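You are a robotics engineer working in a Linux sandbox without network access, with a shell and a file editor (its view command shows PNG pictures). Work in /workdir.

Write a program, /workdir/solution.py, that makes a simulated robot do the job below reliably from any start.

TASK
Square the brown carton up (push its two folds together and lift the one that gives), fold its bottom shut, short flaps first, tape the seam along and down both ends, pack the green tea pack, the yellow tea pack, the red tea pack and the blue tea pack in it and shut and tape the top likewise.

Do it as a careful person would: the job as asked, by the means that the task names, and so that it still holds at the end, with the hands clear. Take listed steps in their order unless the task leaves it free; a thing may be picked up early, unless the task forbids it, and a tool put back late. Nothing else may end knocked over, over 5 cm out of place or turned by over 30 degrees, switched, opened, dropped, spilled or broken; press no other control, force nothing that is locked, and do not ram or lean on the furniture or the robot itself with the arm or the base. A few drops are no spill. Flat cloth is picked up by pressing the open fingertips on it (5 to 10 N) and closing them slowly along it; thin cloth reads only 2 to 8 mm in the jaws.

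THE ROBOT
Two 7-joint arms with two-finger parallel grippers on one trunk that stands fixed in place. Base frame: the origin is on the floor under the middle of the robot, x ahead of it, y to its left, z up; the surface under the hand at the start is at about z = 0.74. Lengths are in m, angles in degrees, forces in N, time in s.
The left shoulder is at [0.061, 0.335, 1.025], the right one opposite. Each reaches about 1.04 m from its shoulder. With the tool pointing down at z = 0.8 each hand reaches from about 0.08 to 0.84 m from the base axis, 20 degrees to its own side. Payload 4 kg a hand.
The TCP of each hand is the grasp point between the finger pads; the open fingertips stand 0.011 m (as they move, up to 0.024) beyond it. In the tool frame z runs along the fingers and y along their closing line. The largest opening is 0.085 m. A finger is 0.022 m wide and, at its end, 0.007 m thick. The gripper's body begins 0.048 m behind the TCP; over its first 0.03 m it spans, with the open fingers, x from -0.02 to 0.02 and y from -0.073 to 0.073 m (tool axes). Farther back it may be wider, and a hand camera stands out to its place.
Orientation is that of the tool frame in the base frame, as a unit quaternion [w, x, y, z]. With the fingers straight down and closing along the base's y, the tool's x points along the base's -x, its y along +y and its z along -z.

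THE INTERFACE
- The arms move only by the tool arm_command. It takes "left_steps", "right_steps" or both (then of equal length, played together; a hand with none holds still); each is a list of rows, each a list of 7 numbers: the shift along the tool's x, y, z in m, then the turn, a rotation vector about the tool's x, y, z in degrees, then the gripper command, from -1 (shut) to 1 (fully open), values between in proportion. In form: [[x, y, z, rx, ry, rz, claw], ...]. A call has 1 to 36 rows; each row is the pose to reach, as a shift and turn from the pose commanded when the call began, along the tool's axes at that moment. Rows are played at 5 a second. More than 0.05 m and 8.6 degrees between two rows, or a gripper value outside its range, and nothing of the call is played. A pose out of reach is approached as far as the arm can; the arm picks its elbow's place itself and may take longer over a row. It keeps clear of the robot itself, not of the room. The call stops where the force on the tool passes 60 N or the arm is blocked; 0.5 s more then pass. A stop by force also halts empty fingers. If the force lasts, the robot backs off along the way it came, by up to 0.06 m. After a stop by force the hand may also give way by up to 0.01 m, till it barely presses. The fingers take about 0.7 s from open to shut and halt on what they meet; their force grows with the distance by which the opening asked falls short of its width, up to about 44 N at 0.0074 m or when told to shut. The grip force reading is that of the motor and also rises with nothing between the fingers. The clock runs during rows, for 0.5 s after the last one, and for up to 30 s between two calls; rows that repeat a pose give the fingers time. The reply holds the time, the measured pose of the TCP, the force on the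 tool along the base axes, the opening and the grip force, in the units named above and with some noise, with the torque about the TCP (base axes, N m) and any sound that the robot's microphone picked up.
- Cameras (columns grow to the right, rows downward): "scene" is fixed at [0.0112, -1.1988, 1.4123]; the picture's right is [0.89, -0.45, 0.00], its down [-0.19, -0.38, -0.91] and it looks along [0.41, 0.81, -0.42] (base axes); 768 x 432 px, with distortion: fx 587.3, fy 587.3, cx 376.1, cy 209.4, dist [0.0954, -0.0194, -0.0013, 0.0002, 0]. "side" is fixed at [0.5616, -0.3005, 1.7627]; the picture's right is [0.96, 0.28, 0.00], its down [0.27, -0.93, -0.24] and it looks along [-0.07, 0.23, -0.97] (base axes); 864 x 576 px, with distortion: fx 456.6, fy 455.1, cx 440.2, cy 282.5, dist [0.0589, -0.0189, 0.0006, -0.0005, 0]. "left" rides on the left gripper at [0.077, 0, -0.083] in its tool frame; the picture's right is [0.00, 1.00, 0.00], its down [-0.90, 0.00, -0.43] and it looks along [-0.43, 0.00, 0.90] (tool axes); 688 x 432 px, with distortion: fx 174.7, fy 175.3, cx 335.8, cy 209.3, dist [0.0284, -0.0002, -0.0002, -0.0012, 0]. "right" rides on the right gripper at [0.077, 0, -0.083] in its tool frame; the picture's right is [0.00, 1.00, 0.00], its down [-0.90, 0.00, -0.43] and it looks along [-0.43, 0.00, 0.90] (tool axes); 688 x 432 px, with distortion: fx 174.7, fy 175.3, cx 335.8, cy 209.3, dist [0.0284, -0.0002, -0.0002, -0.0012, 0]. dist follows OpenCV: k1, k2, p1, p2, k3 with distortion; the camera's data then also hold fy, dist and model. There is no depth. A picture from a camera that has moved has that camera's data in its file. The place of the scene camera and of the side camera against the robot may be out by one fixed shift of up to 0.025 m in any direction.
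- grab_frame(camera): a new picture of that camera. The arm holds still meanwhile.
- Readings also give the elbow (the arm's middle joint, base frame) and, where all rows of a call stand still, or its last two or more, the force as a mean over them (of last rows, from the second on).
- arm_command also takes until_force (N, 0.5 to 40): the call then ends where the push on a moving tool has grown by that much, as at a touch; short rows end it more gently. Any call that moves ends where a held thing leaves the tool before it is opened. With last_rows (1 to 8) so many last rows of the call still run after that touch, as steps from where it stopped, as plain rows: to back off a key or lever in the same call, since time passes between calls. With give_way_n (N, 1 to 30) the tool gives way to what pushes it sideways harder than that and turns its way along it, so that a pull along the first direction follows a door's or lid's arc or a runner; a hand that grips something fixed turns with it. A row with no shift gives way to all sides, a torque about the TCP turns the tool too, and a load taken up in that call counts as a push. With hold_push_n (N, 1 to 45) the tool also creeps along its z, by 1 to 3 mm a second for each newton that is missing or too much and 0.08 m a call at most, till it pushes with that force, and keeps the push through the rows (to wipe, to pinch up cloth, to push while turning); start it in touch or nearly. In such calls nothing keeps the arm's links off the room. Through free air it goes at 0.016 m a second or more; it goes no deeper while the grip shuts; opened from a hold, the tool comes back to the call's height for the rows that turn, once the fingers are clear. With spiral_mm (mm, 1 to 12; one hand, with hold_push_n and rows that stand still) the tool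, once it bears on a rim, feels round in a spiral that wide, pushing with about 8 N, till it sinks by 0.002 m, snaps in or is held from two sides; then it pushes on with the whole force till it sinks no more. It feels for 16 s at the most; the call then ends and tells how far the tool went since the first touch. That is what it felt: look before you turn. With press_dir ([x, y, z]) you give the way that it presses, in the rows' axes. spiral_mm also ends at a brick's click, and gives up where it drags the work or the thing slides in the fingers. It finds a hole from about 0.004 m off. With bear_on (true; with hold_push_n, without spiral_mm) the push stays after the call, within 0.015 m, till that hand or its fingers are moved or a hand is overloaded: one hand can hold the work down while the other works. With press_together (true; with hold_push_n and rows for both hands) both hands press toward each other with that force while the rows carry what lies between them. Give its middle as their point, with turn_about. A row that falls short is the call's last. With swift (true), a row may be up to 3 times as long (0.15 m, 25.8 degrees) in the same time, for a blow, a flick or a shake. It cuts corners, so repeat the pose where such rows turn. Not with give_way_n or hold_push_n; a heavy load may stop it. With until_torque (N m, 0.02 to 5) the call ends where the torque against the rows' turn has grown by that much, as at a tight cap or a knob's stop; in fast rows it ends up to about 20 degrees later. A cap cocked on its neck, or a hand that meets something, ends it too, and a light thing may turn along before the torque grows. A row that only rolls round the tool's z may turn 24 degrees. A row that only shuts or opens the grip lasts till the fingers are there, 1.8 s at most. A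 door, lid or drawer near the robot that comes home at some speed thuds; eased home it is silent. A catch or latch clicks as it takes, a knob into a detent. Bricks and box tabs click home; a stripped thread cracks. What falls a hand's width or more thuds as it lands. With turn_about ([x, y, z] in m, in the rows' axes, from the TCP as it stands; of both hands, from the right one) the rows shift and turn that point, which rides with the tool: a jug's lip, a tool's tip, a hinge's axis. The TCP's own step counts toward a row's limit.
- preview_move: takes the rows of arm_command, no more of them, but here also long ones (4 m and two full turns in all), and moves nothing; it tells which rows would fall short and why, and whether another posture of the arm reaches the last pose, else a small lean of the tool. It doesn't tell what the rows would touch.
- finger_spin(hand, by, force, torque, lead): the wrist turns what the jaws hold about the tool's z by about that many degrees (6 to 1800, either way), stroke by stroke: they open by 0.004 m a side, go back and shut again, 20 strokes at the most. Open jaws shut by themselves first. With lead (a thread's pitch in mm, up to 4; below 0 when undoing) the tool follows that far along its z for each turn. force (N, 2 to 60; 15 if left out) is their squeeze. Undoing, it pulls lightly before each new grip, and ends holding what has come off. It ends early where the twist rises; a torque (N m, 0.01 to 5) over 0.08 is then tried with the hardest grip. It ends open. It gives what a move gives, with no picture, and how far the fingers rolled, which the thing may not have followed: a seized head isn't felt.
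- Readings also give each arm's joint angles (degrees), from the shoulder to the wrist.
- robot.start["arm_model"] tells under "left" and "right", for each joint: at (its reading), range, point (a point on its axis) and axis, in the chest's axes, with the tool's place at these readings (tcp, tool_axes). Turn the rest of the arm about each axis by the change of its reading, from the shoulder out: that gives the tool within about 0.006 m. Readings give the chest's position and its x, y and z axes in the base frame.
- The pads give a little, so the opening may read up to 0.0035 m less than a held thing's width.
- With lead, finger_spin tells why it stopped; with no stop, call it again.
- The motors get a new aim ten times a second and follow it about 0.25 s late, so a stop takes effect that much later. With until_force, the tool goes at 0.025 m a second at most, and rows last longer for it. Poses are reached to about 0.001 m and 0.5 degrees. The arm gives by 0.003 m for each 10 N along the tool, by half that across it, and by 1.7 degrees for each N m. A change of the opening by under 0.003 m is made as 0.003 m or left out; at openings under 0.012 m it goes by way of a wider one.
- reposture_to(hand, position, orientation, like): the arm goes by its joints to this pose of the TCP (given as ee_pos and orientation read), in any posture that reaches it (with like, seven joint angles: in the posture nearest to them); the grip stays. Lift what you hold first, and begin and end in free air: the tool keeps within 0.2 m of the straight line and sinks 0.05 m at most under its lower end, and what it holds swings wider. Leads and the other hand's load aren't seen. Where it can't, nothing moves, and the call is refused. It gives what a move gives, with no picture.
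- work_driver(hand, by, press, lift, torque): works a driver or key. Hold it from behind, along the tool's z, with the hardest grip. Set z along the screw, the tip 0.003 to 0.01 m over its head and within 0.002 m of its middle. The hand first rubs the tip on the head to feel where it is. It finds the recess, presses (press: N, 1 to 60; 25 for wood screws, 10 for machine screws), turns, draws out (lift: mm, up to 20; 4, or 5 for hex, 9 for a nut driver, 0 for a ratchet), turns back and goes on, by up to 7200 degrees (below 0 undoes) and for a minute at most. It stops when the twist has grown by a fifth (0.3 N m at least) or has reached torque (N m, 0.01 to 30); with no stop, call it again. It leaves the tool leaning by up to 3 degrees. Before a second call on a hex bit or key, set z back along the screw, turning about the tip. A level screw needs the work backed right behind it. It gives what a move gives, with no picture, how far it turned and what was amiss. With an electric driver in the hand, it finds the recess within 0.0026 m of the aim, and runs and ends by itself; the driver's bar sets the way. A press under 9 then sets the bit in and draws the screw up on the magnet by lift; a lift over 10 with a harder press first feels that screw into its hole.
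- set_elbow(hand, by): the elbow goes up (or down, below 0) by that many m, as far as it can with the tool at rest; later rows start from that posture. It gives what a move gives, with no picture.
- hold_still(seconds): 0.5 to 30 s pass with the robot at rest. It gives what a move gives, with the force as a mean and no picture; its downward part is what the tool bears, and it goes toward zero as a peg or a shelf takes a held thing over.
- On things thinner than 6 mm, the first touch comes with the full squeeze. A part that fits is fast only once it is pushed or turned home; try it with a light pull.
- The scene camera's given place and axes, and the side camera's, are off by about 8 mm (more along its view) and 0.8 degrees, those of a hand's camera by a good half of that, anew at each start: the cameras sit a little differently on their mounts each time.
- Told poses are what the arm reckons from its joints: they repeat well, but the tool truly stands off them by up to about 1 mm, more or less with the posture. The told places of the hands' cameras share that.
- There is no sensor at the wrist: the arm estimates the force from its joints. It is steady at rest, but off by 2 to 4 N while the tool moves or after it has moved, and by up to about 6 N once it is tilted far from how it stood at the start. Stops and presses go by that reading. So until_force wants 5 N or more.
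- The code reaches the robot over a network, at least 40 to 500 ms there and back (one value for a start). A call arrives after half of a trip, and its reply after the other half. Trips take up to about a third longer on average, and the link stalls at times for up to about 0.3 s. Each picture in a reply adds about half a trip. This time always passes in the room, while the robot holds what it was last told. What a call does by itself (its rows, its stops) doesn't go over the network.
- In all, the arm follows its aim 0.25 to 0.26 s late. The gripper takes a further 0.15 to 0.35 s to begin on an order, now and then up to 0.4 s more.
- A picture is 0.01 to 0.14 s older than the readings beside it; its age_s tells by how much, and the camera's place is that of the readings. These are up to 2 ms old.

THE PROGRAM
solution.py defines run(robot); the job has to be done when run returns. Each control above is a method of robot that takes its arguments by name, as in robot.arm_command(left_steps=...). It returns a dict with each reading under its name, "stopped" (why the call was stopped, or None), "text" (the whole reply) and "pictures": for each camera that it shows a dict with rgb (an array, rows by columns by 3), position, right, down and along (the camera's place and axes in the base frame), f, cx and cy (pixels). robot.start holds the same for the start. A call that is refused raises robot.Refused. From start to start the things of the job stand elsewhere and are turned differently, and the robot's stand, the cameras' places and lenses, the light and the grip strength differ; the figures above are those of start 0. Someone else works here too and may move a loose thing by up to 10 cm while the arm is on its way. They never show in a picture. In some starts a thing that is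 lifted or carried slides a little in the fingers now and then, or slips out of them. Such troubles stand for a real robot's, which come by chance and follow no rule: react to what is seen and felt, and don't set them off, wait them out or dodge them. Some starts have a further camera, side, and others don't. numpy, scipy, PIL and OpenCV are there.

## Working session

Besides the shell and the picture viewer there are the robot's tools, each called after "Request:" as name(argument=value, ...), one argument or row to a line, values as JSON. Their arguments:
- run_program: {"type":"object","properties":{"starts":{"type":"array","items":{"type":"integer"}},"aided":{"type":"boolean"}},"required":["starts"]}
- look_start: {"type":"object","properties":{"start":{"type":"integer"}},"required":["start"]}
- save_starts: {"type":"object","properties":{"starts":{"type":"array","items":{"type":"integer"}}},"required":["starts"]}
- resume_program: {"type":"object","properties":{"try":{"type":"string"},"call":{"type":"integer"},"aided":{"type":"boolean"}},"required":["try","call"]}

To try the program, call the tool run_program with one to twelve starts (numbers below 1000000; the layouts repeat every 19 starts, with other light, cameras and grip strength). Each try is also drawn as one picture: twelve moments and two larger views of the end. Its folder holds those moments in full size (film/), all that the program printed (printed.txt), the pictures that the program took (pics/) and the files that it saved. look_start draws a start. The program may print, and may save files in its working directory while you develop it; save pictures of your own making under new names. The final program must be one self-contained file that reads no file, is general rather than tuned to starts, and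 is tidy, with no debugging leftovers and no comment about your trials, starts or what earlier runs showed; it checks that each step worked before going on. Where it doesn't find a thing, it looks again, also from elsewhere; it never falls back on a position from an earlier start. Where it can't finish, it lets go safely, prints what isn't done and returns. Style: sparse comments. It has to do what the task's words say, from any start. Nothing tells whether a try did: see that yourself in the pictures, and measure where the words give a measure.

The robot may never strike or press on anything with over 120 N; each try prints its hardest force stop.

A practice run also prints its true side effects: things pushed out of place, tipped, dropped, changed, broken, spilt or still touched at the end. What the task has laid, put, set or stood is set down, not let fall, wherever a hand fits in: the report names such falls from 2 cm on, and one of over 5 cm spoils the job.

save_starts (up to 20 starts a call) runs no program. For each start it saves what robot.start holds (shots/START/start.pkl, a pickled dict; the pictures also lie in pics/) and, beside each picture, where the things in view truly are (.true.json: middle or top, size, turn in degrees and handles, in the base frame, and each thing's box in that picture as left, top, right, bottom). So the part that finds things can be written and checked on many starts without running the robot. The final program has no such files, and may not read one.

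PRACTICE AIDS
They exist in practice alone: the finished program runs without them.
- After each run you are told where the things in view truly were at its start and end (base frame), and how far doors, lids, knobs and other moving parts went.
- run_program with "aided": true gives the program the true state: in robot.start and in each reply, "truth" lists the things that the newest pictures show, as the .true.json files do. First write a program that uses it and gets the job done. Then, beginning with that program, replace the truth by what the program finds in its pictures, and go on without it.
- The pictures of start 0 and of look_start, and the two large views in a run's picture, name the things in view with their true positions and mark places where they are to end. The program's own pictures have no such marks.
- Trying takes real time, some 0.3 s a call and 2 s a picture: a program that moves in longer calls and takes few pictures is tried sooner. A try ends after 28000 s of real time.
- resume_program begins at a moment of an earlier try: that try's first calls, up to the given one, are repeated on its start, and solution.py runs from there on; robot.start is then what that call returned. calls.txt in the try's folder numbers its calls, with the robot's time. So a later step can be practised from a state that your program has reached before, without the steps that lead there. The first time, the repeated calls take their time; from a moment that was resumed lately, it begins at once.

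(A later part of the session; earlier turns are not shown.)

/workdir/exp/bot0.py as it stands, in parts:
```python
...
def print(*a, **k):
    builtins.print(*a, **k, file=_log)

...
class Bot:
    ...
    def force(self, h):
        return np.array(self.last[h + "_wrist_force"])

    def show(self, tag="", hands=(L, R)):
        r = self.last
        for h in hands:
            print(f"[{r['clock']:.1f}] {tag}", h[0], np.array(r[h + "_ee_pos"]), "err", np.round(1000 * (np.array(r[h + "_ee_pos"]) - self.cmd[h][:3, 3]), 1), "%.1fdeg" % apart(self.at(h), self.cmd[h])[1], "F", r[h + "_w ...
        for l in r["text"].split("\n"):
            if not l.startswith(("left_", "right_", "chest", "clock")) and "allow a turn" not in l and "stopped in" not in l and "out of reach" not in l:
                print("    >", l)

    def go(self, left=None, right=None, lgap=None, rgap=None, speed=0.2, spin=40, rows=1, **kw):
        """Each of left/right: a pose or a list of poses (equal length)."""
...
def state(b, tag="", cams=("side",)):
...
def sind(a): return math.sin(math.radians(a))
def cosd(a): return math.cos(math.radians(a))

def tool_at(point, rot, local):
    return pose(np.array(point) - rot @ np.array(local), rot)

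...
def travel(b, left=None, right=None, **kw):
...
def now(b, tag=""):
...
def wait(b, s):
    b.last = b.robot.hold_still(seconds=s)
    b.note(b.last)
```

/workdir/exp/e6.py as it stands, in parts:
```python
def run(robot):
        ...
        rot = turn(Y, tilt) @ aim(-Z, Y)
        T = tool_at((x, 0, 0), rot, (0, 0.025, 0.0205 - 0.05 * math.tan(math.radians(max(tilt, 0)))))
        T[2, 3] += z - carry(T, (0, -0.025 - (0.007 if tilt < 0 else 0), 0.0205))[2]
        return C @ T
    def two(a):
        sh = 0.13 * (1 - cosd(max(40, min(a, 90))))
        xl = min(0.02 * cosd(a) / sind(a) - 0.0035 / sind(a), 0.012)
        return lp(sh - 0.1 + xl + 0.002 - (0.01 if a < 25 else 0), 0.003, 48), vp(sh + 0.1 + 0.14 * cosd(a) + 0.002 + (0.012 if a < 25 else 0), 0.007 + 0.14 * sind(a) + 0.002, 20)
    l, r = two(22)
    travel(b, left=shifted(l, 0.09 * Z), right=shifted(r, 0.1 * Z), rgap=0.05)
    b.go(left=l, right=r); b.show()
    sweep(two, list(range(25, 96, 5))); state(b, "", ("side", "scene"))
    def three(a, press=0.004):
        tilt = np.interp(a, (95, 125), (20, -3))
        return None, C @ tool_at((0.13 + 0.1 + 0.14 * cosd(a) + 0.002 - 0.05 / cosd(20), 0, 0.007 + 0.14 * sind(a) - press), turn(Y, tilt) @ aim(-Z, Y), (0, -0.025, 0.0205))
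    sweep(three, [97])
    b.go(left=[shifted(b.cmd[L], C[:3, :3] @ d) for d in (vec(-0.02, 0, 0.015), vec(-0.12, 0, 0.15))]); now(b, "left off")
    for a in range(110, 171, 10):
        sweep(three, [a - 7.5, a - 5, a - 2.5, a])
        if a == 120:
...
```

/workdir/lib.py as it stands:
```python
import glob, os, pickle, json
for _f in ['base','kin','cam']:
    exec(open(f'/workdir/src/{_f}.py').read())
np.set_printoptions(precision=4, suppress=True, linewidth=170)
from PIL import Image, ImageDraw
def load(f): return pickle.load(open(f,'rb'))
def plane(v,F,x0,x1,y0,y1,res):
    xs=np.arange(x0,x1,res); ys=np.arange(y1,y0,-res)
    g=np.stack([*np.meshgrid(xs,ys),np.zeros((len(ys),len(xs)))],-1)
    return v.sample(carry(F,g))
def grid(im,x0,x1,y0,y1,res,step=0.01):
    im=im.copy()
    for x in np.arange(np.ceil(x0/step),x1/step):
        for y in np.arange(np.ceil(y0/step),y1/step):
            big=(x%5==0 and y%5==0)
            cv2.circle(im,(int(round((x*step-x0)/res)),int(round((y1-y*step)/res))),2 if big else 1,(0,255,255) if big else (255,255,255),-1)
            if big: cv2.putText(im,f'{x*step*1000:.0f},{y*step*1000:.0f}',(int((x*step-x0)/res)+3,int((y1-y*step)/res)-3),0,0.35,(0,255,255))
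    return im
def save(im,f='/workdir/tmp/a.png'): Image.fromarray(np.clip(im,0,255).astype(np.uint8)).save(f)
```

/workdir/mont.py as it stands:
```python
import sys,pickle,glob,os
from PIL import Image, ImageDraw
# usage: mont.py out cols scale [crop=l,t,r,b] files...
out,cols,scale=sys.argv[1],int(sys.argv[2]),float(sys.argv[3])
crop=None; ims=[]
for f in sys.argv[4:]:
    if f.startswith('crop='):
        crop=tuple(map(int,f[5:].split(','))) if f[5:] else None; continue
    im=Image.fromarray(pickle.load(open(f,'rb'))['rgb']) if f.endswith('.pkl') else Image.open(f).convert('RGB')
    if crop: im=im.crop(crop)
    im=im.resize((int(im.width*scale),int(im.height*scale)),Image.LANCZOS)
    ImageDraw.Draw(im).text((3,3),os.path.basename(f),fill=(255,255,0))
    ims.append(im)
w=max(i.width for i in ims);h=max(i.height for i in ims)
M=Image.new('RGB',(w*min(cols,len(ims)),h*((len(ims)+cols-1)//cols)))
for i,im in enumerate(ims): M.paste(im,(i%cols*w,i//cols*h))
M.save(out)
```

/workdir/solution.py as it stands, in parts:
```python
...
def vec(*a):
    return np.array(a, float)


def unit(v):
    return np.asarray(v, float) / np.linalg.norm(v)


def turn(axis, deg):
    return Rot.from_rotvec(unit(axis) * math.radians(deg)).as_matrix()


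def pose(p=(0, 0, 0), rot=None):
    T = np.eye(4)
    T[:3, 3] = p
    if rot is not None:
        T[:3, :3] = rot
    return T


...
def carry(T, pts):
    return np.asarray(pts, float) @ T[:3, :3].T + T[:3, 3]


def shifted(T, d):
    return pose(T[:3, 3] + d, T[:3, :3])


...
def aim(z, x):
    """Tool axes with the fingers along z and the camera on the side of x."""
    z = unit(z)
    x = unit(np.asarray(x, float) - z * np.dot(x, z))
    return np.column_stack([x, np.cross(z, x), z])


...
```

Request:
run_program(
  starts=[18],
  aided=true,
)

```text
start 18: the program ran to its end; ended at 68 s after 37 calls; force stops 0; side effects: none; picture: runs/009_start18/film.png
truly, at the start (base frame, m): brown carton middle [0.495, -0.165, 0.742], turned -99.0 degrees; tea pack middle [0.347, 0.006, 0.78], turned -178.0 degrees; brown carton inside top [0.451, -0.158, 0.813], turned -99.0 degrees; tea pack middle [0.53, 0.144, 0.78], turned -96.0 degrees; tea pack middle [0.633, 0.176, 0.78], turned -82.0 degrees; tea pack middle [0.605, 0.039, 0.78], turned 132.0 degrees; brown carton left bottom flap middle [0.418, -0.123, 0.748], turned to 0.0 degrees (shut 90.0, open 0.0); brown carton front bottom flap middle [0.409, -0.152, 0.742], turned to 0.0 degrees (shut 90.0, open 0.0); brown carton left wall middle [0.499, -0.135, 0.748], turned to 2.0 degrees (shut 90.0, open 0.0); brown carton back bottom flap middle [0.388, -0.29, 0.751], turned to 0.0 degrees (shut 90.0, open 0.0); brown carton back wall middle [0.473, -0.303, 0.751], turned to 178.0 degrees (shut 90.0, open 0.0); brown carton left top flap middle [0.581, -0.148, 0.748], turned to 0.0 degrees (shut 90.0, open 0.0); brown carton front top flap middle [0.58, -0.179, 0.742], turned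 to 0.0 degrees (shut 90.0, open 0.0); brown carton back top flap middle [0.558, -0.317, 0.751], turned to 0.0 degrees (shut 90.0, open 0.0)
truly, at the end (base frame, m): brown carton middle [0.477, -0.281, 0.742], turned -99.0 degrees; tea pack middle [0.347, 0.006, 0.78], turned -178.0 degrees; brown carton inside top [0.433, -0.275, 0.813], turned -99.0 degrees; tea pack middle [0.53, 0.144, 0.78], turned -96.0 degrees; tea pack middle [0.633, 0.176, 0.78], turned -82.0 degrees; tea pack middle [0.605, 0.039, 0.78], turned 132.0 degrees; brown carton back wall middle [0.456, -0.417, 0.775], turned to 168.0 degrees (shut 90.0, open 0.0); brown carton back bottom flap middle [0.371, -0.404, 0.775], turned to 0.0 degrees (shut 90.0, open 0.0); brown carton back top flap middle [0.542, -0.43, 0.775], turned to 0.0 degrees (shut 90.0, open 0.0); brown carton left wall middle [0.482, -0.25, 0.76], turned to 12.0 degrees (shut 90.0, open 0.0); brown carton left bottom flap middle [0.4, -0.237, 0.76], turned to -0.0 degrees (shut 90.0, open 0.0); brown carton left top flap middle [0.563, -0.262, 0.76], turned to 0.0 degrees (shut 90.0, open 0.0); brown carton front bottom flap middle [0.392, -0.268, 0.742], turned to 0.2 degrees (shut 90.0, open 0.0); brown carton front top flap middle [0.562, -0.294, 0.742], turned to 0.0 degrees (shut 90.0, open 0.0); red tape gun middle [0.602, -0.517, 0.769], turned 10.0 degrees; carton leaflet middle [0.864, -0.14, 0.873], turned -85.0 degrees
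truly, parts that move: brown carton left bottom flap turns from 90 (shut) to 0 (open) degrees: 0 at the start, 0 to 0 on the way, -0 at the end; brown carton front bottom flap turns from 90 (shut) to 0 (open) degrees: 0 at the start, 0 to 0.2 on the way, 0.2 at the end; brown carton left wall turns from 90 (shut) to 0 (open) degrees: 2 at the start, 2 to 40.3 on the way, 12 at the end; brown carton back bottom flap turns from 90 (shut) to 0 (open) degrees: 0 at the start, 0 to 0 on the way, 0 at the end; brown carton back wall turns from 90 (shut) to 0 (open) degrees: 178 at the start, 139.7 to 178 on the way, 168 at the end; brown carton left top flap turns from 90 (shut) to 0 (open) degrees: 0 at the start, 0 to 0 on the way, 0 at the end; brown carton front top flap turns from 90 (shut) to 0 (open) degrees: 0 at the start, 0 to 0 on the way, 0 at the end; brown carton back top flap turns from 90 (shut) to 0 (open) degrees: 0 at the start, 0 to 0 on the way, 0 at the end
```

```bash
cd /workdir; ./lg | sed -E 's/ [rlfb][tb]f=-?0(\.[0-9])?//g'; ./py mont.py tmp/a.png 4 1 crop=230,30,630,380 last/v_*scene.pkl
```

```text
/workdir/runs/009_start18
  plan left [ 30.  44. -20.  61.  14.  78.  51.] miss 0.0000
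  plan right [ -2.  19.  16. 102.  -6.  60. -79.] miss 0.0000
[10.8] 2 lw=2.2 @[0.497, -0.163, 0.742] yaw -99.0 tilt 0 F [1.5, 30.4, 7.8] [-4.8, -31.4, -2.0]
  cut: stopped in row 10 (left hand): the held thing left the tool; the commanded pose is now the measured one []
[15.8] 40 lw=40.3 @[0.491, -0.194, 0.742] yaw -99.0 tilt 0 F [1.4, 6.2, 0.8] [0.0, -6.1, 0.8]
[17.7] free lw=11.9 @[0.489, -0.2, 0.742] yaw -99.0 tilt 0 F [0.4, -1.3, -1.0] [-1.2, 1.3, -1.5]
  STATE  0 lw=12 bw=168 @[0.489, -0.2, 0.742] yaw -99.0 tilt 0
  plan left [ -7.  63. -53.  90.  -4.  30.  84.] miss 0.0001
  plan right [-33.  26.  -8. 104. -19.  57.  27.] miss 0.0000
[25.6]  l [ 0.5076 -0.0837  0.7618] err [-0.5 -1.3  1. ] 0.1deg F [1.1, -1.9, -0.3] T [0.11, 0.15, -0.36] gap 0.0748 0.1 q [ -7.  73. -51.  90.   0.  23.  87.]
[25.6]  r [ 0.4555 -0.4126  0.8117] err [-0.2  0.8 -0.5] 0.1deg F [0.0, 1.2, -1.4] T [-0.11, 0.01, 0.08] gap 0.0504 0.1 q [-34.  37. -10. 110. -20.  41.  32.]
[30.4] 95 lw=12.0 @[0.477, -0.281, 0.742] yaw -99.0 tilt 0 F [0.9, -3.4, 0.5] [0.2, -0.9, -2.3]
  STATE  2 lw=12 bw=168 @[0.477, -0.281, 0.742] yaw -99.0 tilt 0
[31.7] 97 lw=12.0 @[0.477, -0.281, 0.742] yaw -99.0 tilt 0 F [0.9, -3.4, 0.4] [0.6, -0.2, -1.5]
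[34.4] left off lw=12.0 @[0.477, -0.281, 0.742] yaw -99.0 tilt 0 F [0.2, -3.3, 1.2] [0.8, 0.2, -1.8]
[36.0] 110 lw=12.0 @[0.477, -0.281, 0.742] yaw -99.0 tilt 0 F [0.0, -3.7, 1.0] [1.3, -0.1, -1.7]
[37.4] 120 lw=12.0 @[0.477, -0.281, 0.742] yaw -99.0 tilt 0 F [-0.2, -3.3, 1.0] [-1.0, -0.2, -0.6]
  STATE  4 lw=12 bw=168 @[0.477, -0.281, 0.742] yaw -99.0 tilt 0
[39.4] 130 lw=12.0 @[0.477, -0.281, 0.742] yaw -99.0 tilt 0 F [-0.2, -3.3, 1.4] [0.7, 0.1, -0.5]
[40.8] 140 lw=12.0 @[0.477, -0.281, 0.742] yaw -99.0 tilt 0 F [-0.2, -3.3, 1.4] [-0.4, 0.4, 0.0]
[42.2] 150 lw=12.0 @[0.477, -0.281, 0.742] yaw -99.0 tilt 0 F [-0.2, -3.3, 1.3] [0.1, 0.8, -1.0]
[43.7] 160 lw=12.0 @[0.477, -0.281, 0.742] yaw -99.0 tilt 0 F [-0.3, -3.3, 1.4] [1.1, -0.6, -1.4]
[45.1] 170 lw=12.0 @[0.477, -0.281, 0.742] yaw -99.0 tilt 0 F [-0.2, -3.4, 1.4] [-0.3, 1.4, -1.4]
  STATE  6 lw=12 bw=168 @[0.477, -0.281, 0.742] yaw -99.0 tilt 0
[47.0] 160 lw=12.0 @[0.477, -0.281, 0.742] yaw -99.0 tilt 0 F [-0.2, -3.4, 1.4] [-0.6, 1.5, -3.1]
[48.5] 150 lw=12.0 @[0.477, -0.281, 0.742] yaw -99.0 tilt 0 F [-0.2, -3.5, 1.4] [-1.0, 0.1, -1.8]
[49.9] 140 lw=12.0 @[0.477, -0.281, 0.742] yaw -99.0 tilt 0 F [-0.2, -3.4, 1.4] [-0.7, 0.1, -2.3]
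[51.4] 130 lw=12.0 @[0.477, -0.281, 0.742] yaw -99.0 tilt 0 F [-0.2, -3.4, 1.4] [-0.8, 0.7, -2.3]
[52.8] 120 lw=12.0 @[0.477, -0.281, 0.742] yaw -99.0 tilt 0 F [-0.1, -3.3, 1.4] [0.4, -0.5, -1.4]
[54.2] 110 lw=12.0 @[0.477, -0.281, 0.742] yaw -99.0 tilt 0 F [-0.2, -3.1, 1.4] [0.3, 1.7, -1.7]
[55.7] 100 lw=12.0 @[0.477, -0.281, 0.742] yaw -99.0 tilt 0 F [-0.3, -3.0, 1.3] [0.9, 1.1, -1.1]
[57.3] free lw=12.0 @[0.477, -0.281, 0.742] yaw -99.0 tilt 0 F [-0.2, -3.0, 1.3] [0.7, 0.1, -2.6]
[68.0] wait lw=12.0 @[0.477, -0.281, 0.742] yaw -99.0 tilt 0 F [-0.2, -3.0, 1.3] [0.6, 0.0, -2.5]
  STATE  8 lw=12 bw=168 @[0.477, -0.281, 0.742] yaw -99.0 tilt 0
```

View /workdir/tmp/a.png

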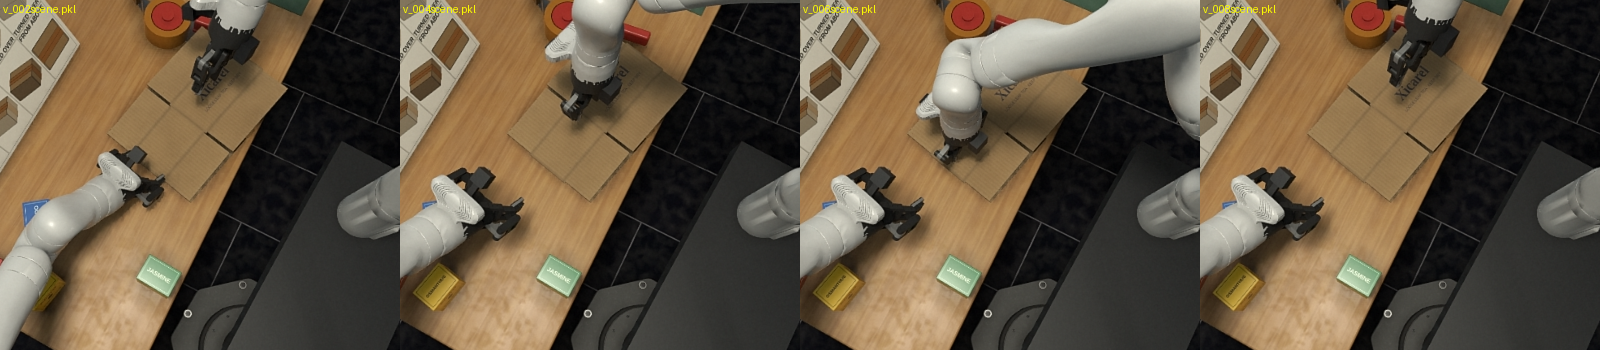

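```bash
cd /workdir; sed -i 's/a < 25 else 0/a < 11 else 0/g; s/l, r = two(22)/l, r = two(10)/; s/sweep(two, list(range(25, 96, 5)))/sweep(two, [11, 13] + list(range(15, 96, 5)))/; s/return lp(sh - 0.1 + xl + 0.002 - /return lp(sh - 0.1 + xl + np.interp(a, (15, 50), (0.012, 0.004)) - 2 * /' exp/e6.py; ./mk exp/e6.py
```

```text
(no output)
```

Request:
run_program(
  starts=[18],
  aided=true,
)

```text
start 18: the program ran to its end; ended at 65 s after 34 calls; force stops 0; side effects: none; picture: runs/010_start18/film.png
truly, at the start (base frame, m): brown carton middle [0.495, -0.165, 0.742], turned -99.0 degrees; tea pack middle [0.347, 0.006, 0.78], turned -178.0 degrees; brown carton inside top [0.451, -0.158, 0.813], turned -99.0 degrees; tea pack middle [0.53, 0.144, 0.78], turned -96.0 degrees; tea pack middle [0.633, 0.176, 0.78], turned -82.0 degrees; tea pack middle [0.605, 0.039, 0.78], turned 132.0 degrees; brown carton left bottom flap middle [0.418, -0.123, 0.748], turned to 0.0 degrees (shut 90.0, open 0.0); brown carton front bottom flap middle [0.409, -0.152, 0.742], turned to 0.0 degrees (shut 90.0, open 0.0); brown carton left wall middle [0.499, -0.135, 0.748], turned to 2.0 degrees (shut 90.0, open 0.0); brown carton back bottom flap middle [0.388, -0.29, 0.751], turned to 0.0 degrees (shut 90.0, open 0.0); brown carton back wall middle [0.473, -0.303, 0.751], turned to 178.0 degrees (shut 90.0, open 0.0); brown carton left top flap middle [0.581, -0.148, 0.748], turned to 0.0 degrees (shut 90.0, open 0.0); brown carton front top flap middle [0.58, -0.179, 0.742], turned to 0.0 degrees (shut 90.0, open 0.0); brown carton back top flap middle [0.558, -0.317, 0.751], turned to 0.0 degrees (shut 90.0, open 0.0)
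truly, at the end (base frame, m): brown carton middle [0.477, -0.285, 0.742], turned -98.0 degrees; tea pack middle [0.347, 0.006, 0.78], turned -178.0 degrees; brown carton inside top [0.432, -0.278, 0.813], turned -98.0 degrees; tea pack middle [0.53, 0.144, 0.78], turned -96.0 degrees; tea pack middle [0.633, 0.176, 0.78], turned -82.0 degrees; tea pack middle [0.605, 0.039, 0.78], turned 132.0 degrees; brown carton back wall middle [0.477, -0.283, 0.885], turned to 89.5 degrees (shut 90.0, open 0.0); brown carton back bottom flap middle [0.391, -0.271, 0.885], turned to 0.0 degrees (shut 90.0, open 0.0); brown carton back top flap middle [0.562, -0.296, 0.885], turned to 0.0 degrees (shut 90.0, open 0.0); brown carton right wall middle [0.462, -0.385, 0.814], turned to 90.5 degrees (shut 90.0, open 0.0); brown carton left wall middle [0.491, -0.183, 0.814], turned to 90.5 degrees (shut 90.0, open 0.0); brown carton right bottom flap middle [0.38, -0.373, 0.814], turned to -0.0 degrees (shut 90.0, open 0.0); brown carton right top flap middle [0.544, -0.397, 0.814], turned to -0.0 degrees (shut 90.0, open 0.0); brown carton left top flap middle [0.573, -0.195, 0.814], turned to -0.0 degrees (shut 90.0, open 0.0); brown carton left bottom flap middle [0.41, -0.171, 0.814], turned to -0.0 degrees (shut 90.0, open 0.0); brown carton front bottom flap middle [0.391, -0.272, 0.742], turned to 0.0 degrees (shut 90.0, open 0.0)
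truly, parts that move: brown carton left bottom flap turns from 90 (shut) to 0 (open) degrees: 0 at the start, 0 to 0 on the way, -0 at the end; brown carton front bottom flap turns from 90 (shut) to 0 (open) degrees: 0 at the start, 0 to 0 on the way, 0 at the end; brown carton left wall turns from 90 (shut) to 0 (open) degrees: 2 at the start, 2 to 135 on the way, 90.5 at the end; brown carton back bottom flap turns from 90 (shut) to 0 (open) degrees: 0 at the start, 0 to 0 on the way, 0 at the end; brown carton back wall turns from 90 (shut) to 0 (open) degrees: 178 at the start, 45 to 178 on the way, 89.5 at the end; brown carton left top flap turns from 90 (shut) to 0 (open) degrees: 0 at the start, 0 to 0 on the way, -0 at the end; brown carton front top flap turns from 90 (shut) to 0 (open) degrees: 0 at the start, 0 to 0.2 on the way, 0.2 at the end; brown carton back top flap turns from 90 (shut) to 0 (open) degrees: 0 at the start, 0 to 0 on the way, 0 at the end
```

```bash
cd /workdir; ./lg | sed -E 's/ [rlfb][tb]f=-?0(\.[0-9])?//g' | tail -n +11; ./py mont.py tmp/a.png 4 1 crop=230,30,630,380 last/v_*scene.pkl
```

```text
[23.9]  l [ 0.5072 -0.0829  0.76  ] err [-0.9 -0.5 -0.8] 0.2deg F [0.3, -2.9, 1.0] T [0.31, 0.07, -0.21] gap 0.0748 0.0 q [ -7.  73. -51.  90.   0.  23.  87.]
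[23.9]  r [ 0.4542 -0.4213  0.7836] err [-0.2  0.1 -0.4] 0.1deg F [0.3, 1.1, -1.6] T [-0.12, 0.05, 0.13] gap 0.0504 0.2 q [-35.  41. -11. 110. -20.  38.  34.]
[29.8] 95 lw=99.5 @[0.474, -0.298, 0.744] yaw -99.0 tilt 1 F [2.4, -1.7, 0.4] [-1.2, -4.1, -0.9]
  STATE  2 rw=100 lw=100 bw=80 @[0.474, -0.298, 0.744] yaw -99.0 tilt 1
[32.1] 97 rw=101.4 lw=101.4 @[0.475, -0.296, 0.742] yaw -99.0 tilt 0 F [3.0, 2.7, 0.1] [-1.5, -8.5, 3.1]
[34.1] left off rw=101.7 lw=101.7 @[0.474, -0.295, 0.742] yaw -98.0 tilt 0 F [0.8, -1.8, 0.0] [1.0, -0.5, 1.5]
[35.7] 110 rw=113.4 lw=113.4 @[0.475, -0.293, 0.742] yaw -98.0 tilt 0 F [0.7, -1.8, 0.1] [0.9, -0.5, -0.3]
[37.2] 120 rw=122.6 lw=122.6 @[0.475, -0.291, 0.742] yaw -98.0 tilt 0 F [0.5, -1.8, 0.1] [-2.4, 0.1, 1.2]
  STATE  4 rw=122 lw=122 bw=58 @[0.475, -0.291, 0.742] yaw -98.0 tilt 0
[39.1] 130 rw=132.5 lw=132.5 @[0.475, -0.291, 0.742] yaw -98.0 tilt 0 F [0.6, -1.9, 0.0] [1.4, -0.2, 0.8]
[41.2] 140 rw=135.0 lw=135.0 @[0.477, -0.287, 0.742] yaw -99.0 tilt 0 F [0.6, -1.9, 0.0] [-3.1, -5.7, 17.4]
[43.2] 150 rw=135.0 lw=135.0 @[0.48, -0.282, 0.742] yaw -99.0 tilt 0 F [0.6, -1.9, 0.0] [-9.9, -16.1, 51.6]
  STATE  6 rw=135 lw=135 bw=45 @[0.48, -0.282, 0.742] yaw -99.0 tilt 0
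[45.1] 140 rw=135.0 lw=135.0 @[0.48, -0.282, 0.742] yaw -98.0 tilt 0 F [0.6, -2.0, 0.0] [1.9, 1.9, 5.9]
  cut: stopped in row 4 (right hand): the held thing left the tool; the commanded pose is now the measured one []
[47.4] 130 rw=130.1 lw=130.1 @[0.476, -0.285, 0.742] yaw -98.0 tilt 0 F [0.5, -2.0, 0.0] [-0.9, 0.5, -2.1]
[49.0] 120 rw=119.5 lw=119.5 @[0.476, -0.285, 0.742] yaw -98.0 tilt 0 F [0.5, -2.0, 0.1] [-0.2, -0.8, -0.5]
[50.5] 110 rw=109.2 lw=109.2 @[0.477, -0.285, 0.742] yaw -98.0 tilt 0 F [0.4, -2.0, 0.2] [-1.2, 0.0, -2.2]
[52.0] 100 rw=99.9 lw=99.9 @[0.477, -0.285, 0.742] yaw -98.0 tilt 0 F [0.3, -2.5, 0.2] [-0.4, -0.8, -1.8]
[53.6] free rw=90.5 lw=90.5 @[0.477, -0.285, 0.742] yaw -98.0 tilt 0 F [0.4, -2.6, 0.1] [0.0, 0.7, -2.5]
[64.3] wait rw=90.5 lw=90.5 @[0.477, -0.285, 0.742] yaw -98.0 tilt 0 F [0.4, -2.7, 0.1] [-0.1, 0.6, -2.4]
  STATE  8 rw=90 lw=90 bw=90 @[0.477, -0.285, 0.742] yaw -98.0 tilt 0
```

View /workdir/tmp/a.png

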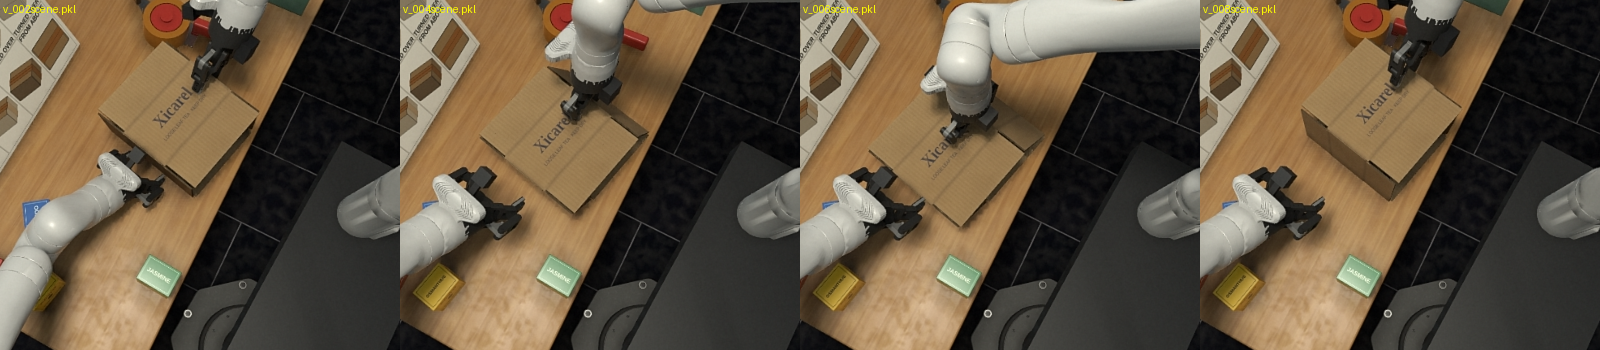

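```bash
cd /workdir
cat >> exp/bot0.py <<'E'

TH = 0.0035
def tip(gap):
    return float(np.interp(gap, (0, 0.02, 0.05, 0.075, 0.085), (0.024, 0.0238, 0.0205, 0.0144, 0.011)))

def box_frame(b):
    """Centre frame: x along, y to the top, z front to back."""
    th = [t["now"] if "back" not in k else 180 - t["now"] for k, t in b.truth.items() if k.endswith("wall")][0]
    u, n = vec(cosd(th), 0, sind(th)), vec(sind(th), 0, -cosd(th))
    mid = {"front": -0.07 * u - Z * TH / 2, "back": 0.07 * u + Z * TH / 2, "left": -0.1 * X - n * TH / 2, "right": 0.1 * X + n * TH / 2}
    A, B = [], []
    for k, t in b.truth.items():
        w = k.split()
        if k == "brown carton":
            A.append(mid["front"]); B.append(t["centre"])
        elif k.endswith("wall"):
            A.append(mid[w[2]]); B.append(t["centre"])
        elif k.endswith("flap"):
            A.append(mid[w[2]] + Y * (0.047 if w[2] in (L, R) else 0.0505) * (1 if w[3] == "top" else -1)); B.append(t["pivot"])
    A, B = np.array(A), np.array(B)
    rot = Rot.align_vectors(B - B.mean(0), A - A.mean(0))[0].as_matrix()
    T = pose(B.mean(0) - rot @ A.mean(0), rot)
    print("  box", T[:3, 3], "x", T[:3, 0], "top", T[:3, 1], "fit %.4f" % np.abs(carry(T, A) - B).max())
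    return T

def level(T):
    x = unit(T[:3, 0] * (1, 1, 0))
    return pose(T[:3, 3], np.column_stack([x, np.cross(Z, x), Z]))

def roll(b, W, deg, a0, rise, z_at=0.0, squeeze=0.007):
    def hand(s, out, ang, dz):
        rot = turn(X, a0) @ turn(Y, 45 * s) @ aim(-Z, -s * X)
        T = tool_at(vec(s * (0.1035 + out), 0, z_at), rot, (0.011, 0, tip(0.06)))
        return W @ pose((0, 0, dz), turn(X, ang)) @ T
    up = 0.16 * Z
    travel(b, left=shifted(hand(-1, 0.04, 0, 0), up), right=shifted(hand(1, 0.04, 0, 0), up), lgap=0.06, rgap=0.06)
    b.go(left=[hand(-1, 0.04, 0, 0), hand(-1, 0.01, 0, 0)], right=[hand(1, 0.04, 0, 0), hand(1, 0.01, 0, 0)]); b.show()
    b.go(left=hand(-1, -squeeze, 0, 0), right=hand(1, -squeeze, 0, 0), speed=0.03); now(b, "squeezed")
    top = 0.145 + 0.015 - (W[2, 3] - 0.74)
    way = [(0, top * 0.5)] + [(deg * t, top * min(1, 0.5 + 2 * t)) for t in np.linspace(0, 1, 16)[1:]] + [(deg, rise)]
    b.go(left=[hand(-1, -squeeze, *w) for w in way], right=[hand(1, -squeeze, *w) for w in way], speed=0.06); now(b, "rolled"); b.show()
    b.go(left=hand(-1, 0.03, deg, rise), right=hand(1, 0.03, deg, rise), speed=0.03)
    b.go(left=shifted(hand(-1, 0.05, deg, rise), up), right=shifted(hand(1, 0.05, deg, rise), up))
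E
cat > exp/e7.py <<'E'

def run(robot):
    b = Bot(robot)
    b.go(right=shifted(b.cmd[R], vec(0, -0.08, 0.05)))
    state(b, "", ("side", "scene"))
    W = level(box_frame(b))
    roll(b, W, -90, 55, 0.1225 + 0.001 - 0.0735)
    state(b, "", ("side", "scene"))
    W = level(box_frame(b))
    def push(s, a, r=0.055):
        tilt = np.interp(a, (0, 60, 90, 135), (45, 25, 15, 10))
        p = vec(s * (0.1018 - r * sind(a) + 0.002 * cosd(a)), 0, 0.047 + r * cosd(a) + 0.002 * sind(a))
        return W @ tool_at(p, turn(Y, tilt * s) @ aim(-Z, s * X), (np.interp(a, (70, 90), (-0.011, 0.011)), 0, tip(0.04)))
    travel(b, left=shifted(push(-1, -20), 0.05 * Z), right=shifted(push(1, -20), 0.05 * Z), lgap=0.04, rgap=0.04)
    def sweep(A, r=0.055):
        b.go(left=[push(-1, a, r) for a in A], right=[push(1, a, r) for a in A], speed=0.05); now(b, A[-1])
    sweep(range(-20, 46, 5)); sweep(range(50, 91, 5), 0.045); state(b, "", ("scene", "side"))
    sweep(range(90, 10, -10), 0.045); wait(b, 2); now(b, "rest")
    sweep(range(20, 91, 10), 0.045); wait(b, 15); sweep(range(90, 10, -10), 0.045)
    sweep(range(20, 101, 10), 0.045)
    for a in (110, 120, 130, 140):
        sweep([a - 5, a], 0.045)
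        if b.force(L)[2] > 12:
            break
    b.show()
    state(b, "", ("scene", "side"))
    b.go(left=shifted(b.cmd[L], 0.1 * Z), right=shifted(b.cmd[R], 0.1 * Z), speed=0.05); now(b, "rest")
    wait(b, 10); now(b, "rest")
    state(b, "", ("scene", "side"))
E
./mk exp/e7.py; tail -3 last/calls.txt
```

```text
32 64.3 s hold_still
33 64.4 s grab_frame
34 64.7 s grab_frame
```

Request:
resume_program(
  try="010_start18",
  call=34,
  aided=true,
)

```text
start 18: the program ran to its end; ended at 143 s after 32 calls; force stops 0; side effects: none; picture: runs/011_start18/film.png
truly, at the start (base frame, m): brown carton middle [0.495, -0.165, 0.742], turned -99.0 degrees; tea pack middle [0.347, 0.006, 0.78], turned -178.0 degrees; brown carton inside top [0.451, -0.158, 0.813], turned -99.0 degrees; tea pack middle [0.53, 0.144, 0.78], turned -96.0 degrees; tea pack middle [0.633, 0.176, 0.78], turned -82.0 degrees; tea pack middle [0.605, 0.039, 0.78], turned 132.0 degrees; brown carton left bottom flap middle [0.418, -0.123, 0.748], turned to 0.0 degrees (shut 90.0, open 0.0); brown carton front bottom flap middle [0.409, -0.152, 0.742], turned to 0.0 degrees (shut 90.0, open 0.0); brown carton left wall middle [0.499, -0.135, 0.748], turned to 2.0 degrees (shut 90.0, open 0.0); brown carton back bottom flap middle [0.388, -0.29, 0.751], turned to 0.0 degrees (shut 90.0, open 0.0); brown carton back wall middle [0.473, -0.303, 0.751], turned to 178.0 degrees (shut 90.0, open 0.0); brown carton left top flap middle [0.581, -0.148, 0.748], turned to 0.0 degrees (shut 90.0, open 0.0); brown carton front top flap middle [0.58, -0.179, 0.742], turned to 0.0 degrees (shut 90.0, open 0.0); brown carton back top flap middle [0.558, -0.317, 0.751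], turned to 0.0 degrees (shut 90.0, open 0.0)
truly, at the end (base frame, m): brown carton middle [0.391, -0.262, 0.742], turned -117.0 degrees; tea pack middle [0.347, 0.006, 0.78], turned -178.0 degrees; brown carton inside top [0.352, -0.242, 0.813], turned -117.0 degrees; tea pack middle [0.53, 0.144, 0.78], turned -96.0 degrees; tea pack middle [0.633, 0.176, 0.78], turned -82.0 degrees; tea pack middle [0.605, 0.039, 0.78], turned 132.0 degrees; brown carton back top flap middle [0.464, -0.31, 0.885], turned to 0.1 degrees (shut 90.0, open 0.0); brown carton back wall middle [0.387, -0.271, 0.885], turned to 93.9 degrees (shut 90.0, open 0.0); brown carton left top flap middle [0.509, -0.213, 0.814], turned to 0.0 degrees (shut 90.0, open 0.0); brown carton left wall middle [0.435, -0.176, 0.814], turned to 86.1 degrees (shut 90.0, open 0.0); brown carton back bottom flap middle [0.31, -0.232, 0.885], turned to 0.3 degrees (shut 90.0, open 0.0); brown carton right top flap middle [0.417, -0.395, 0.813], turned to -0.0 degrees (shut 90.0, open 0.0); brown carton right wall middle [0.343, -0.358, 0.813], turned to 86.1 degrees (shut 90.0, open 0.0); brown carton left bottom flap middle [0.362, -0.139, 0.814], turned to 0.3 degrees (shut 90.0, open 0.0); brown carton front top flap middle [0.468, -0.301, 0.743], turned to 1.2 degrees (shut 90.0, open 0.0); brown carton right bottom flap middle [0.27, -0.32, 0.813], turned to -0.0 degrees (shut 90.0, open 0.0)
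truly, parts that move: brown carton left bottom flap turns from 90 (shut) to 0 (open) degrees: 0 at the start, 0 to 0.3 on the way, 0.3 at the end; brown carton front bottom flap turns from 90 (shut) to 0 (open) degrees: 0 at the start, 0 to 0 on the way, 0 at the end; brown carton left wall turns from 90 (shut) to 0 (open) degrees: 2 at the start, 2 to 135 on the way, 86.1 at the end; brown carton back bottom flap turns from 90 (shut) to 0 (open) degrees: 0 at the start, 0 to 0.3 on the way, 0.3 at the end; brown carton back wall turns from 90 (shut) to 0 (open) degrees: 178 at the start, 45 to 178 on the way, 93.9 at the end; brown carton left top flap turns from 90 (shut) to 0 (open) degrees: 0 at the start, 0 to 0 on the way, 0 at the end; brown carton front top flap turns from 90 (shut) to 0 (open) degrees: 0 at the start, 0 to 1.2 on the way, 1.2 at the end; brown carton back top flap turns from 90 (shut) to 0 (open) degrees: 0 at the start, 0 to 0.1 on the way, 0.1 at the end
```

```bash
cd /workdir; sed -i 's#\$d/log.txt#$d/log.txt | sed -E "s/ [rlfb][tb]f=-?0(\\.[0-9])?//g"#' lg; ./lg 260; ./py mont.py tmp/a.png 4 1 crop=230,0,630,380 last/v_00[3-9]scene.pkl
```

```text
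/workdir/runs/011_start18
  STATE  1 rw=90 lw=90 bw=90 @[0.477, -0.285, 0.742] yaw -98.0 tilt 0
  box [ 0.4768 -0.2839  0.8138] x [-0.1443 -0.9895  0.0003] top [ 0.9895 -0.1443 -0.    ] fit 0.0006
  plan left [  1.  43. -51. 121.   0. -33.  99.] miss 0.0001
  plan right [ -44.   32.   22.  124.  -72.   84. -139.] miss 0.0001
[75.1]  l [ 0.4922 -0.1506  0.8163] err [ 0.1  0.1 -0.3] 0.2deg F [0.2, -3.4, 0.3] T [0.13, 0.39, 0.13] gap 0.0601 0.1 q [ 10.  68. -42. 118.   8. -53. 106.]
[75.1]  r [ 0.4525 -0.4158  0.8165] err [-0.9  0.2 -0.1] 0.4deg F [0.5, -2.1, -1.9] T [0.34, -0.13, 0.31] gap 0.0601 0.0 q [ -44.   57.   16.  127.  -85.   79. -112.]
[76.3] squeezed rw=90.4 lw=90.4 @[0.478, -0.285, 0.742] yaw -99.0 tilt 0 F [1.0, 7.8, 2.5] [-0.9, -13.2, -2.1]
  cut:  ['right hand out of reach, approached as far as the arm can: row 12 (row 12: joint 6, 7 at its end (1 is at the shoulder); short by 0.001 m and 4.0 degrees)']
[79.8] rolled rw=91.3 lw=91.3 @[0.426, -0.277, 0.85] yaw -99.0 tilt 46 F [1.3, 9.5, -0.5] [-0.9, -12.6, -2.3]
[79.8]  l [ 0.4983 -0.1602  0.9041] err [0. 0. 0.] 0.0deg F [1.3, 9.5, -0.5] T [0.29, -0.21, -0.27] gap 0.0609 2.7 q [  9.  50. -41.  89. -19.  25.  86.]
[79.8]  r [ 0.4573 -0.406   0.9055] err [0. 0. 0.] 0.0deg F [-0.9, -12.6, -2.3] T [0.09, 0.23, 0.2] gap 0.0609 2.9 q [   3.   61.   80.  109.  -72.  117. -176.]
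  cut:  ['right hand out of reach, approached as far as the arm can: row 1 (row 1: joint 6, 7 at its end (1 is at the shoulder); short by 0.004 m and 5.0 degrees)']
  cut:  ['right hand out of reach, approached as far as the arm can: row 1 (row 1: joint 6, 7 at its end (1 is at the shoulder); short by 0.022 m and 7.0 degrees)']
  STATE  3 rw=91 lw=91 bw=89 @[0.441, -0.27, 0.834] yaw -98.0 tilt 33
  box [ 0.4789 -0.2784  0.894 ] x [-0.147  -0.9866 -0.0713] top [ 0.8358 -0.0853 -0.5423] fit 0.0006
  plan left [ 29.  34.   2.  75. -50.  64. -88.] miss 0.0000
  plan right [-28.  28.  19.  88. -42.  97. -45.] miss 0.0002
[91.5] 45 rw=86.1 lw=86.1 ftf=1.2 @[0.391, -0.262, 0.742] yaw -117.0 tilt 0 F [0.1, -2.7, 0.0] [-0.7, 0.9, -1.8]
[94.3] 90 rw=86.1 lw=86.1 ftf=1.2 @[0.391, -0.262, 0.742] yaw -117.0 tilt 0 F [0.5, -2.0, -1.2] [0.2, -1.0, 0.9]
  STATE  5 rw=86 lw=86 ftf=1 bw=94 @[0.391, -0.262, 0.742] yaw -117.0 tilt 0
[97.5] 20 rw=86.1 lw=86.1 ftf=1.2 @[0.391, -0.262, 0.742] yaw -117.0 tilt 0 F [1.2, -4.5, -0.3] [-0.1, 0.0, -1.8]
[100.2] rest rw=86.1 lw=86.1 ftf=1.2 @[0.391, -0.262, 0.742] yaw -117.0 tilt 0 F [1.2, -4.1, 0.0] [-0.2, 0.0, -1.7]
[102.9] 90 rw=86.1 lw=86.1 ftf=1.2 @[0.391, -0.262, 0.742] yaw -117.0 tilt 0 F [-1.2, -1.3, -0.5] [0.2, -0.1, -1.9]
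[121.2] 20 rw=86.1 lw=86.1 ftf=1.2 @[0.391, -0.262, 0.742] yaw -117.0 tilt 0 F [0.6, -2.1, 0.4] [0.3, -0.1, -1.5]
[124.2] 100 rw=86.1 lw=86.1 ftf=1.2 @[0.391, -0.262, 0.742] yaw -117.0 tilt 0 F [1.0, -1.4, 1.5] [0.0, -0.4, -2.3]
[125.2] 110 rw=86.1 lw=86.1 ftf=1.2 @[0.391, -0.262, 0.742] yaw -117.0 tilt 0 F [1.0, -2.1, 0.0] [-1.0, -0.9, -2.2]
[126.2] 120 rw=86.1 lw=86.1 ftf=1.2 @[0.391, -0.262, 0.742] yaw -117.0 tilt 0 F [0.3, -1.7, -1.3] [-0.6, 0.9, -1.9]
[127.3] 130 rw=86.1 lw=86.1 ftf=1.2 @[0.391, -0.262, 0.742] yaw -117.0 tilt 0 F [-0.2, -2.3, -0.8] [-0.2, -0.1, -0.7]
[128.4] 140 rw=86.1 lw=86.1 ftf=1.2 @[0.391, -0.262, 0.742] yaw -117.0 tilt 0 F [-0.8, -1.2, -0.1] [1.4, 0.4, -1.4]
[128.4]  l [ 0.4871 -0.216   0.9321] err [-1.3 -1.1  1.1] 0.5deg F [-0.8, -1.2, -0.1] T [0.13, -0.21, -0.02] gap 0.0399 0.0 q [  53.   55.   16.   42.  -22.   79. -123.]
[128.4]  r [ 0.4687 -0.3405  0.9308] err [-0.7  1.5 -0.2] 0.4deg F [1.4, 0.4, -1.4] T [-0.12, 0.27, 0.14] gap 0.0399 0.0 q [ 22.  24.  44. 106. -31.  62. -63.]
  STATE  7 rw=86 lw=86 ftf=1 bw=94 @[0.391, -0.262, 0.742] yaw -117.0 tilt 0
[131.5] rest rw=86.1 lw=86.1 ftf=1.2 @[0.391, -0.262, 0.742] yaw -117.0 tilt 0 F [1.0, -1.3, -1.6] [0.2, 0.9, -1.4]
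[142.1] rest rw=86.1 lw=86.1 ftf=1.2 @[0.391, -0.262, 0.742] yaw -117.0 tilt 0 F [1.1, -1.3, -1.5] [0.3, 0.9, -1.3]
  STATE  9 rw=86 lw=86 ftf=1 bw=94 @[0.391, -0.262, 0.742] yaw -117.0 tilt 0
```

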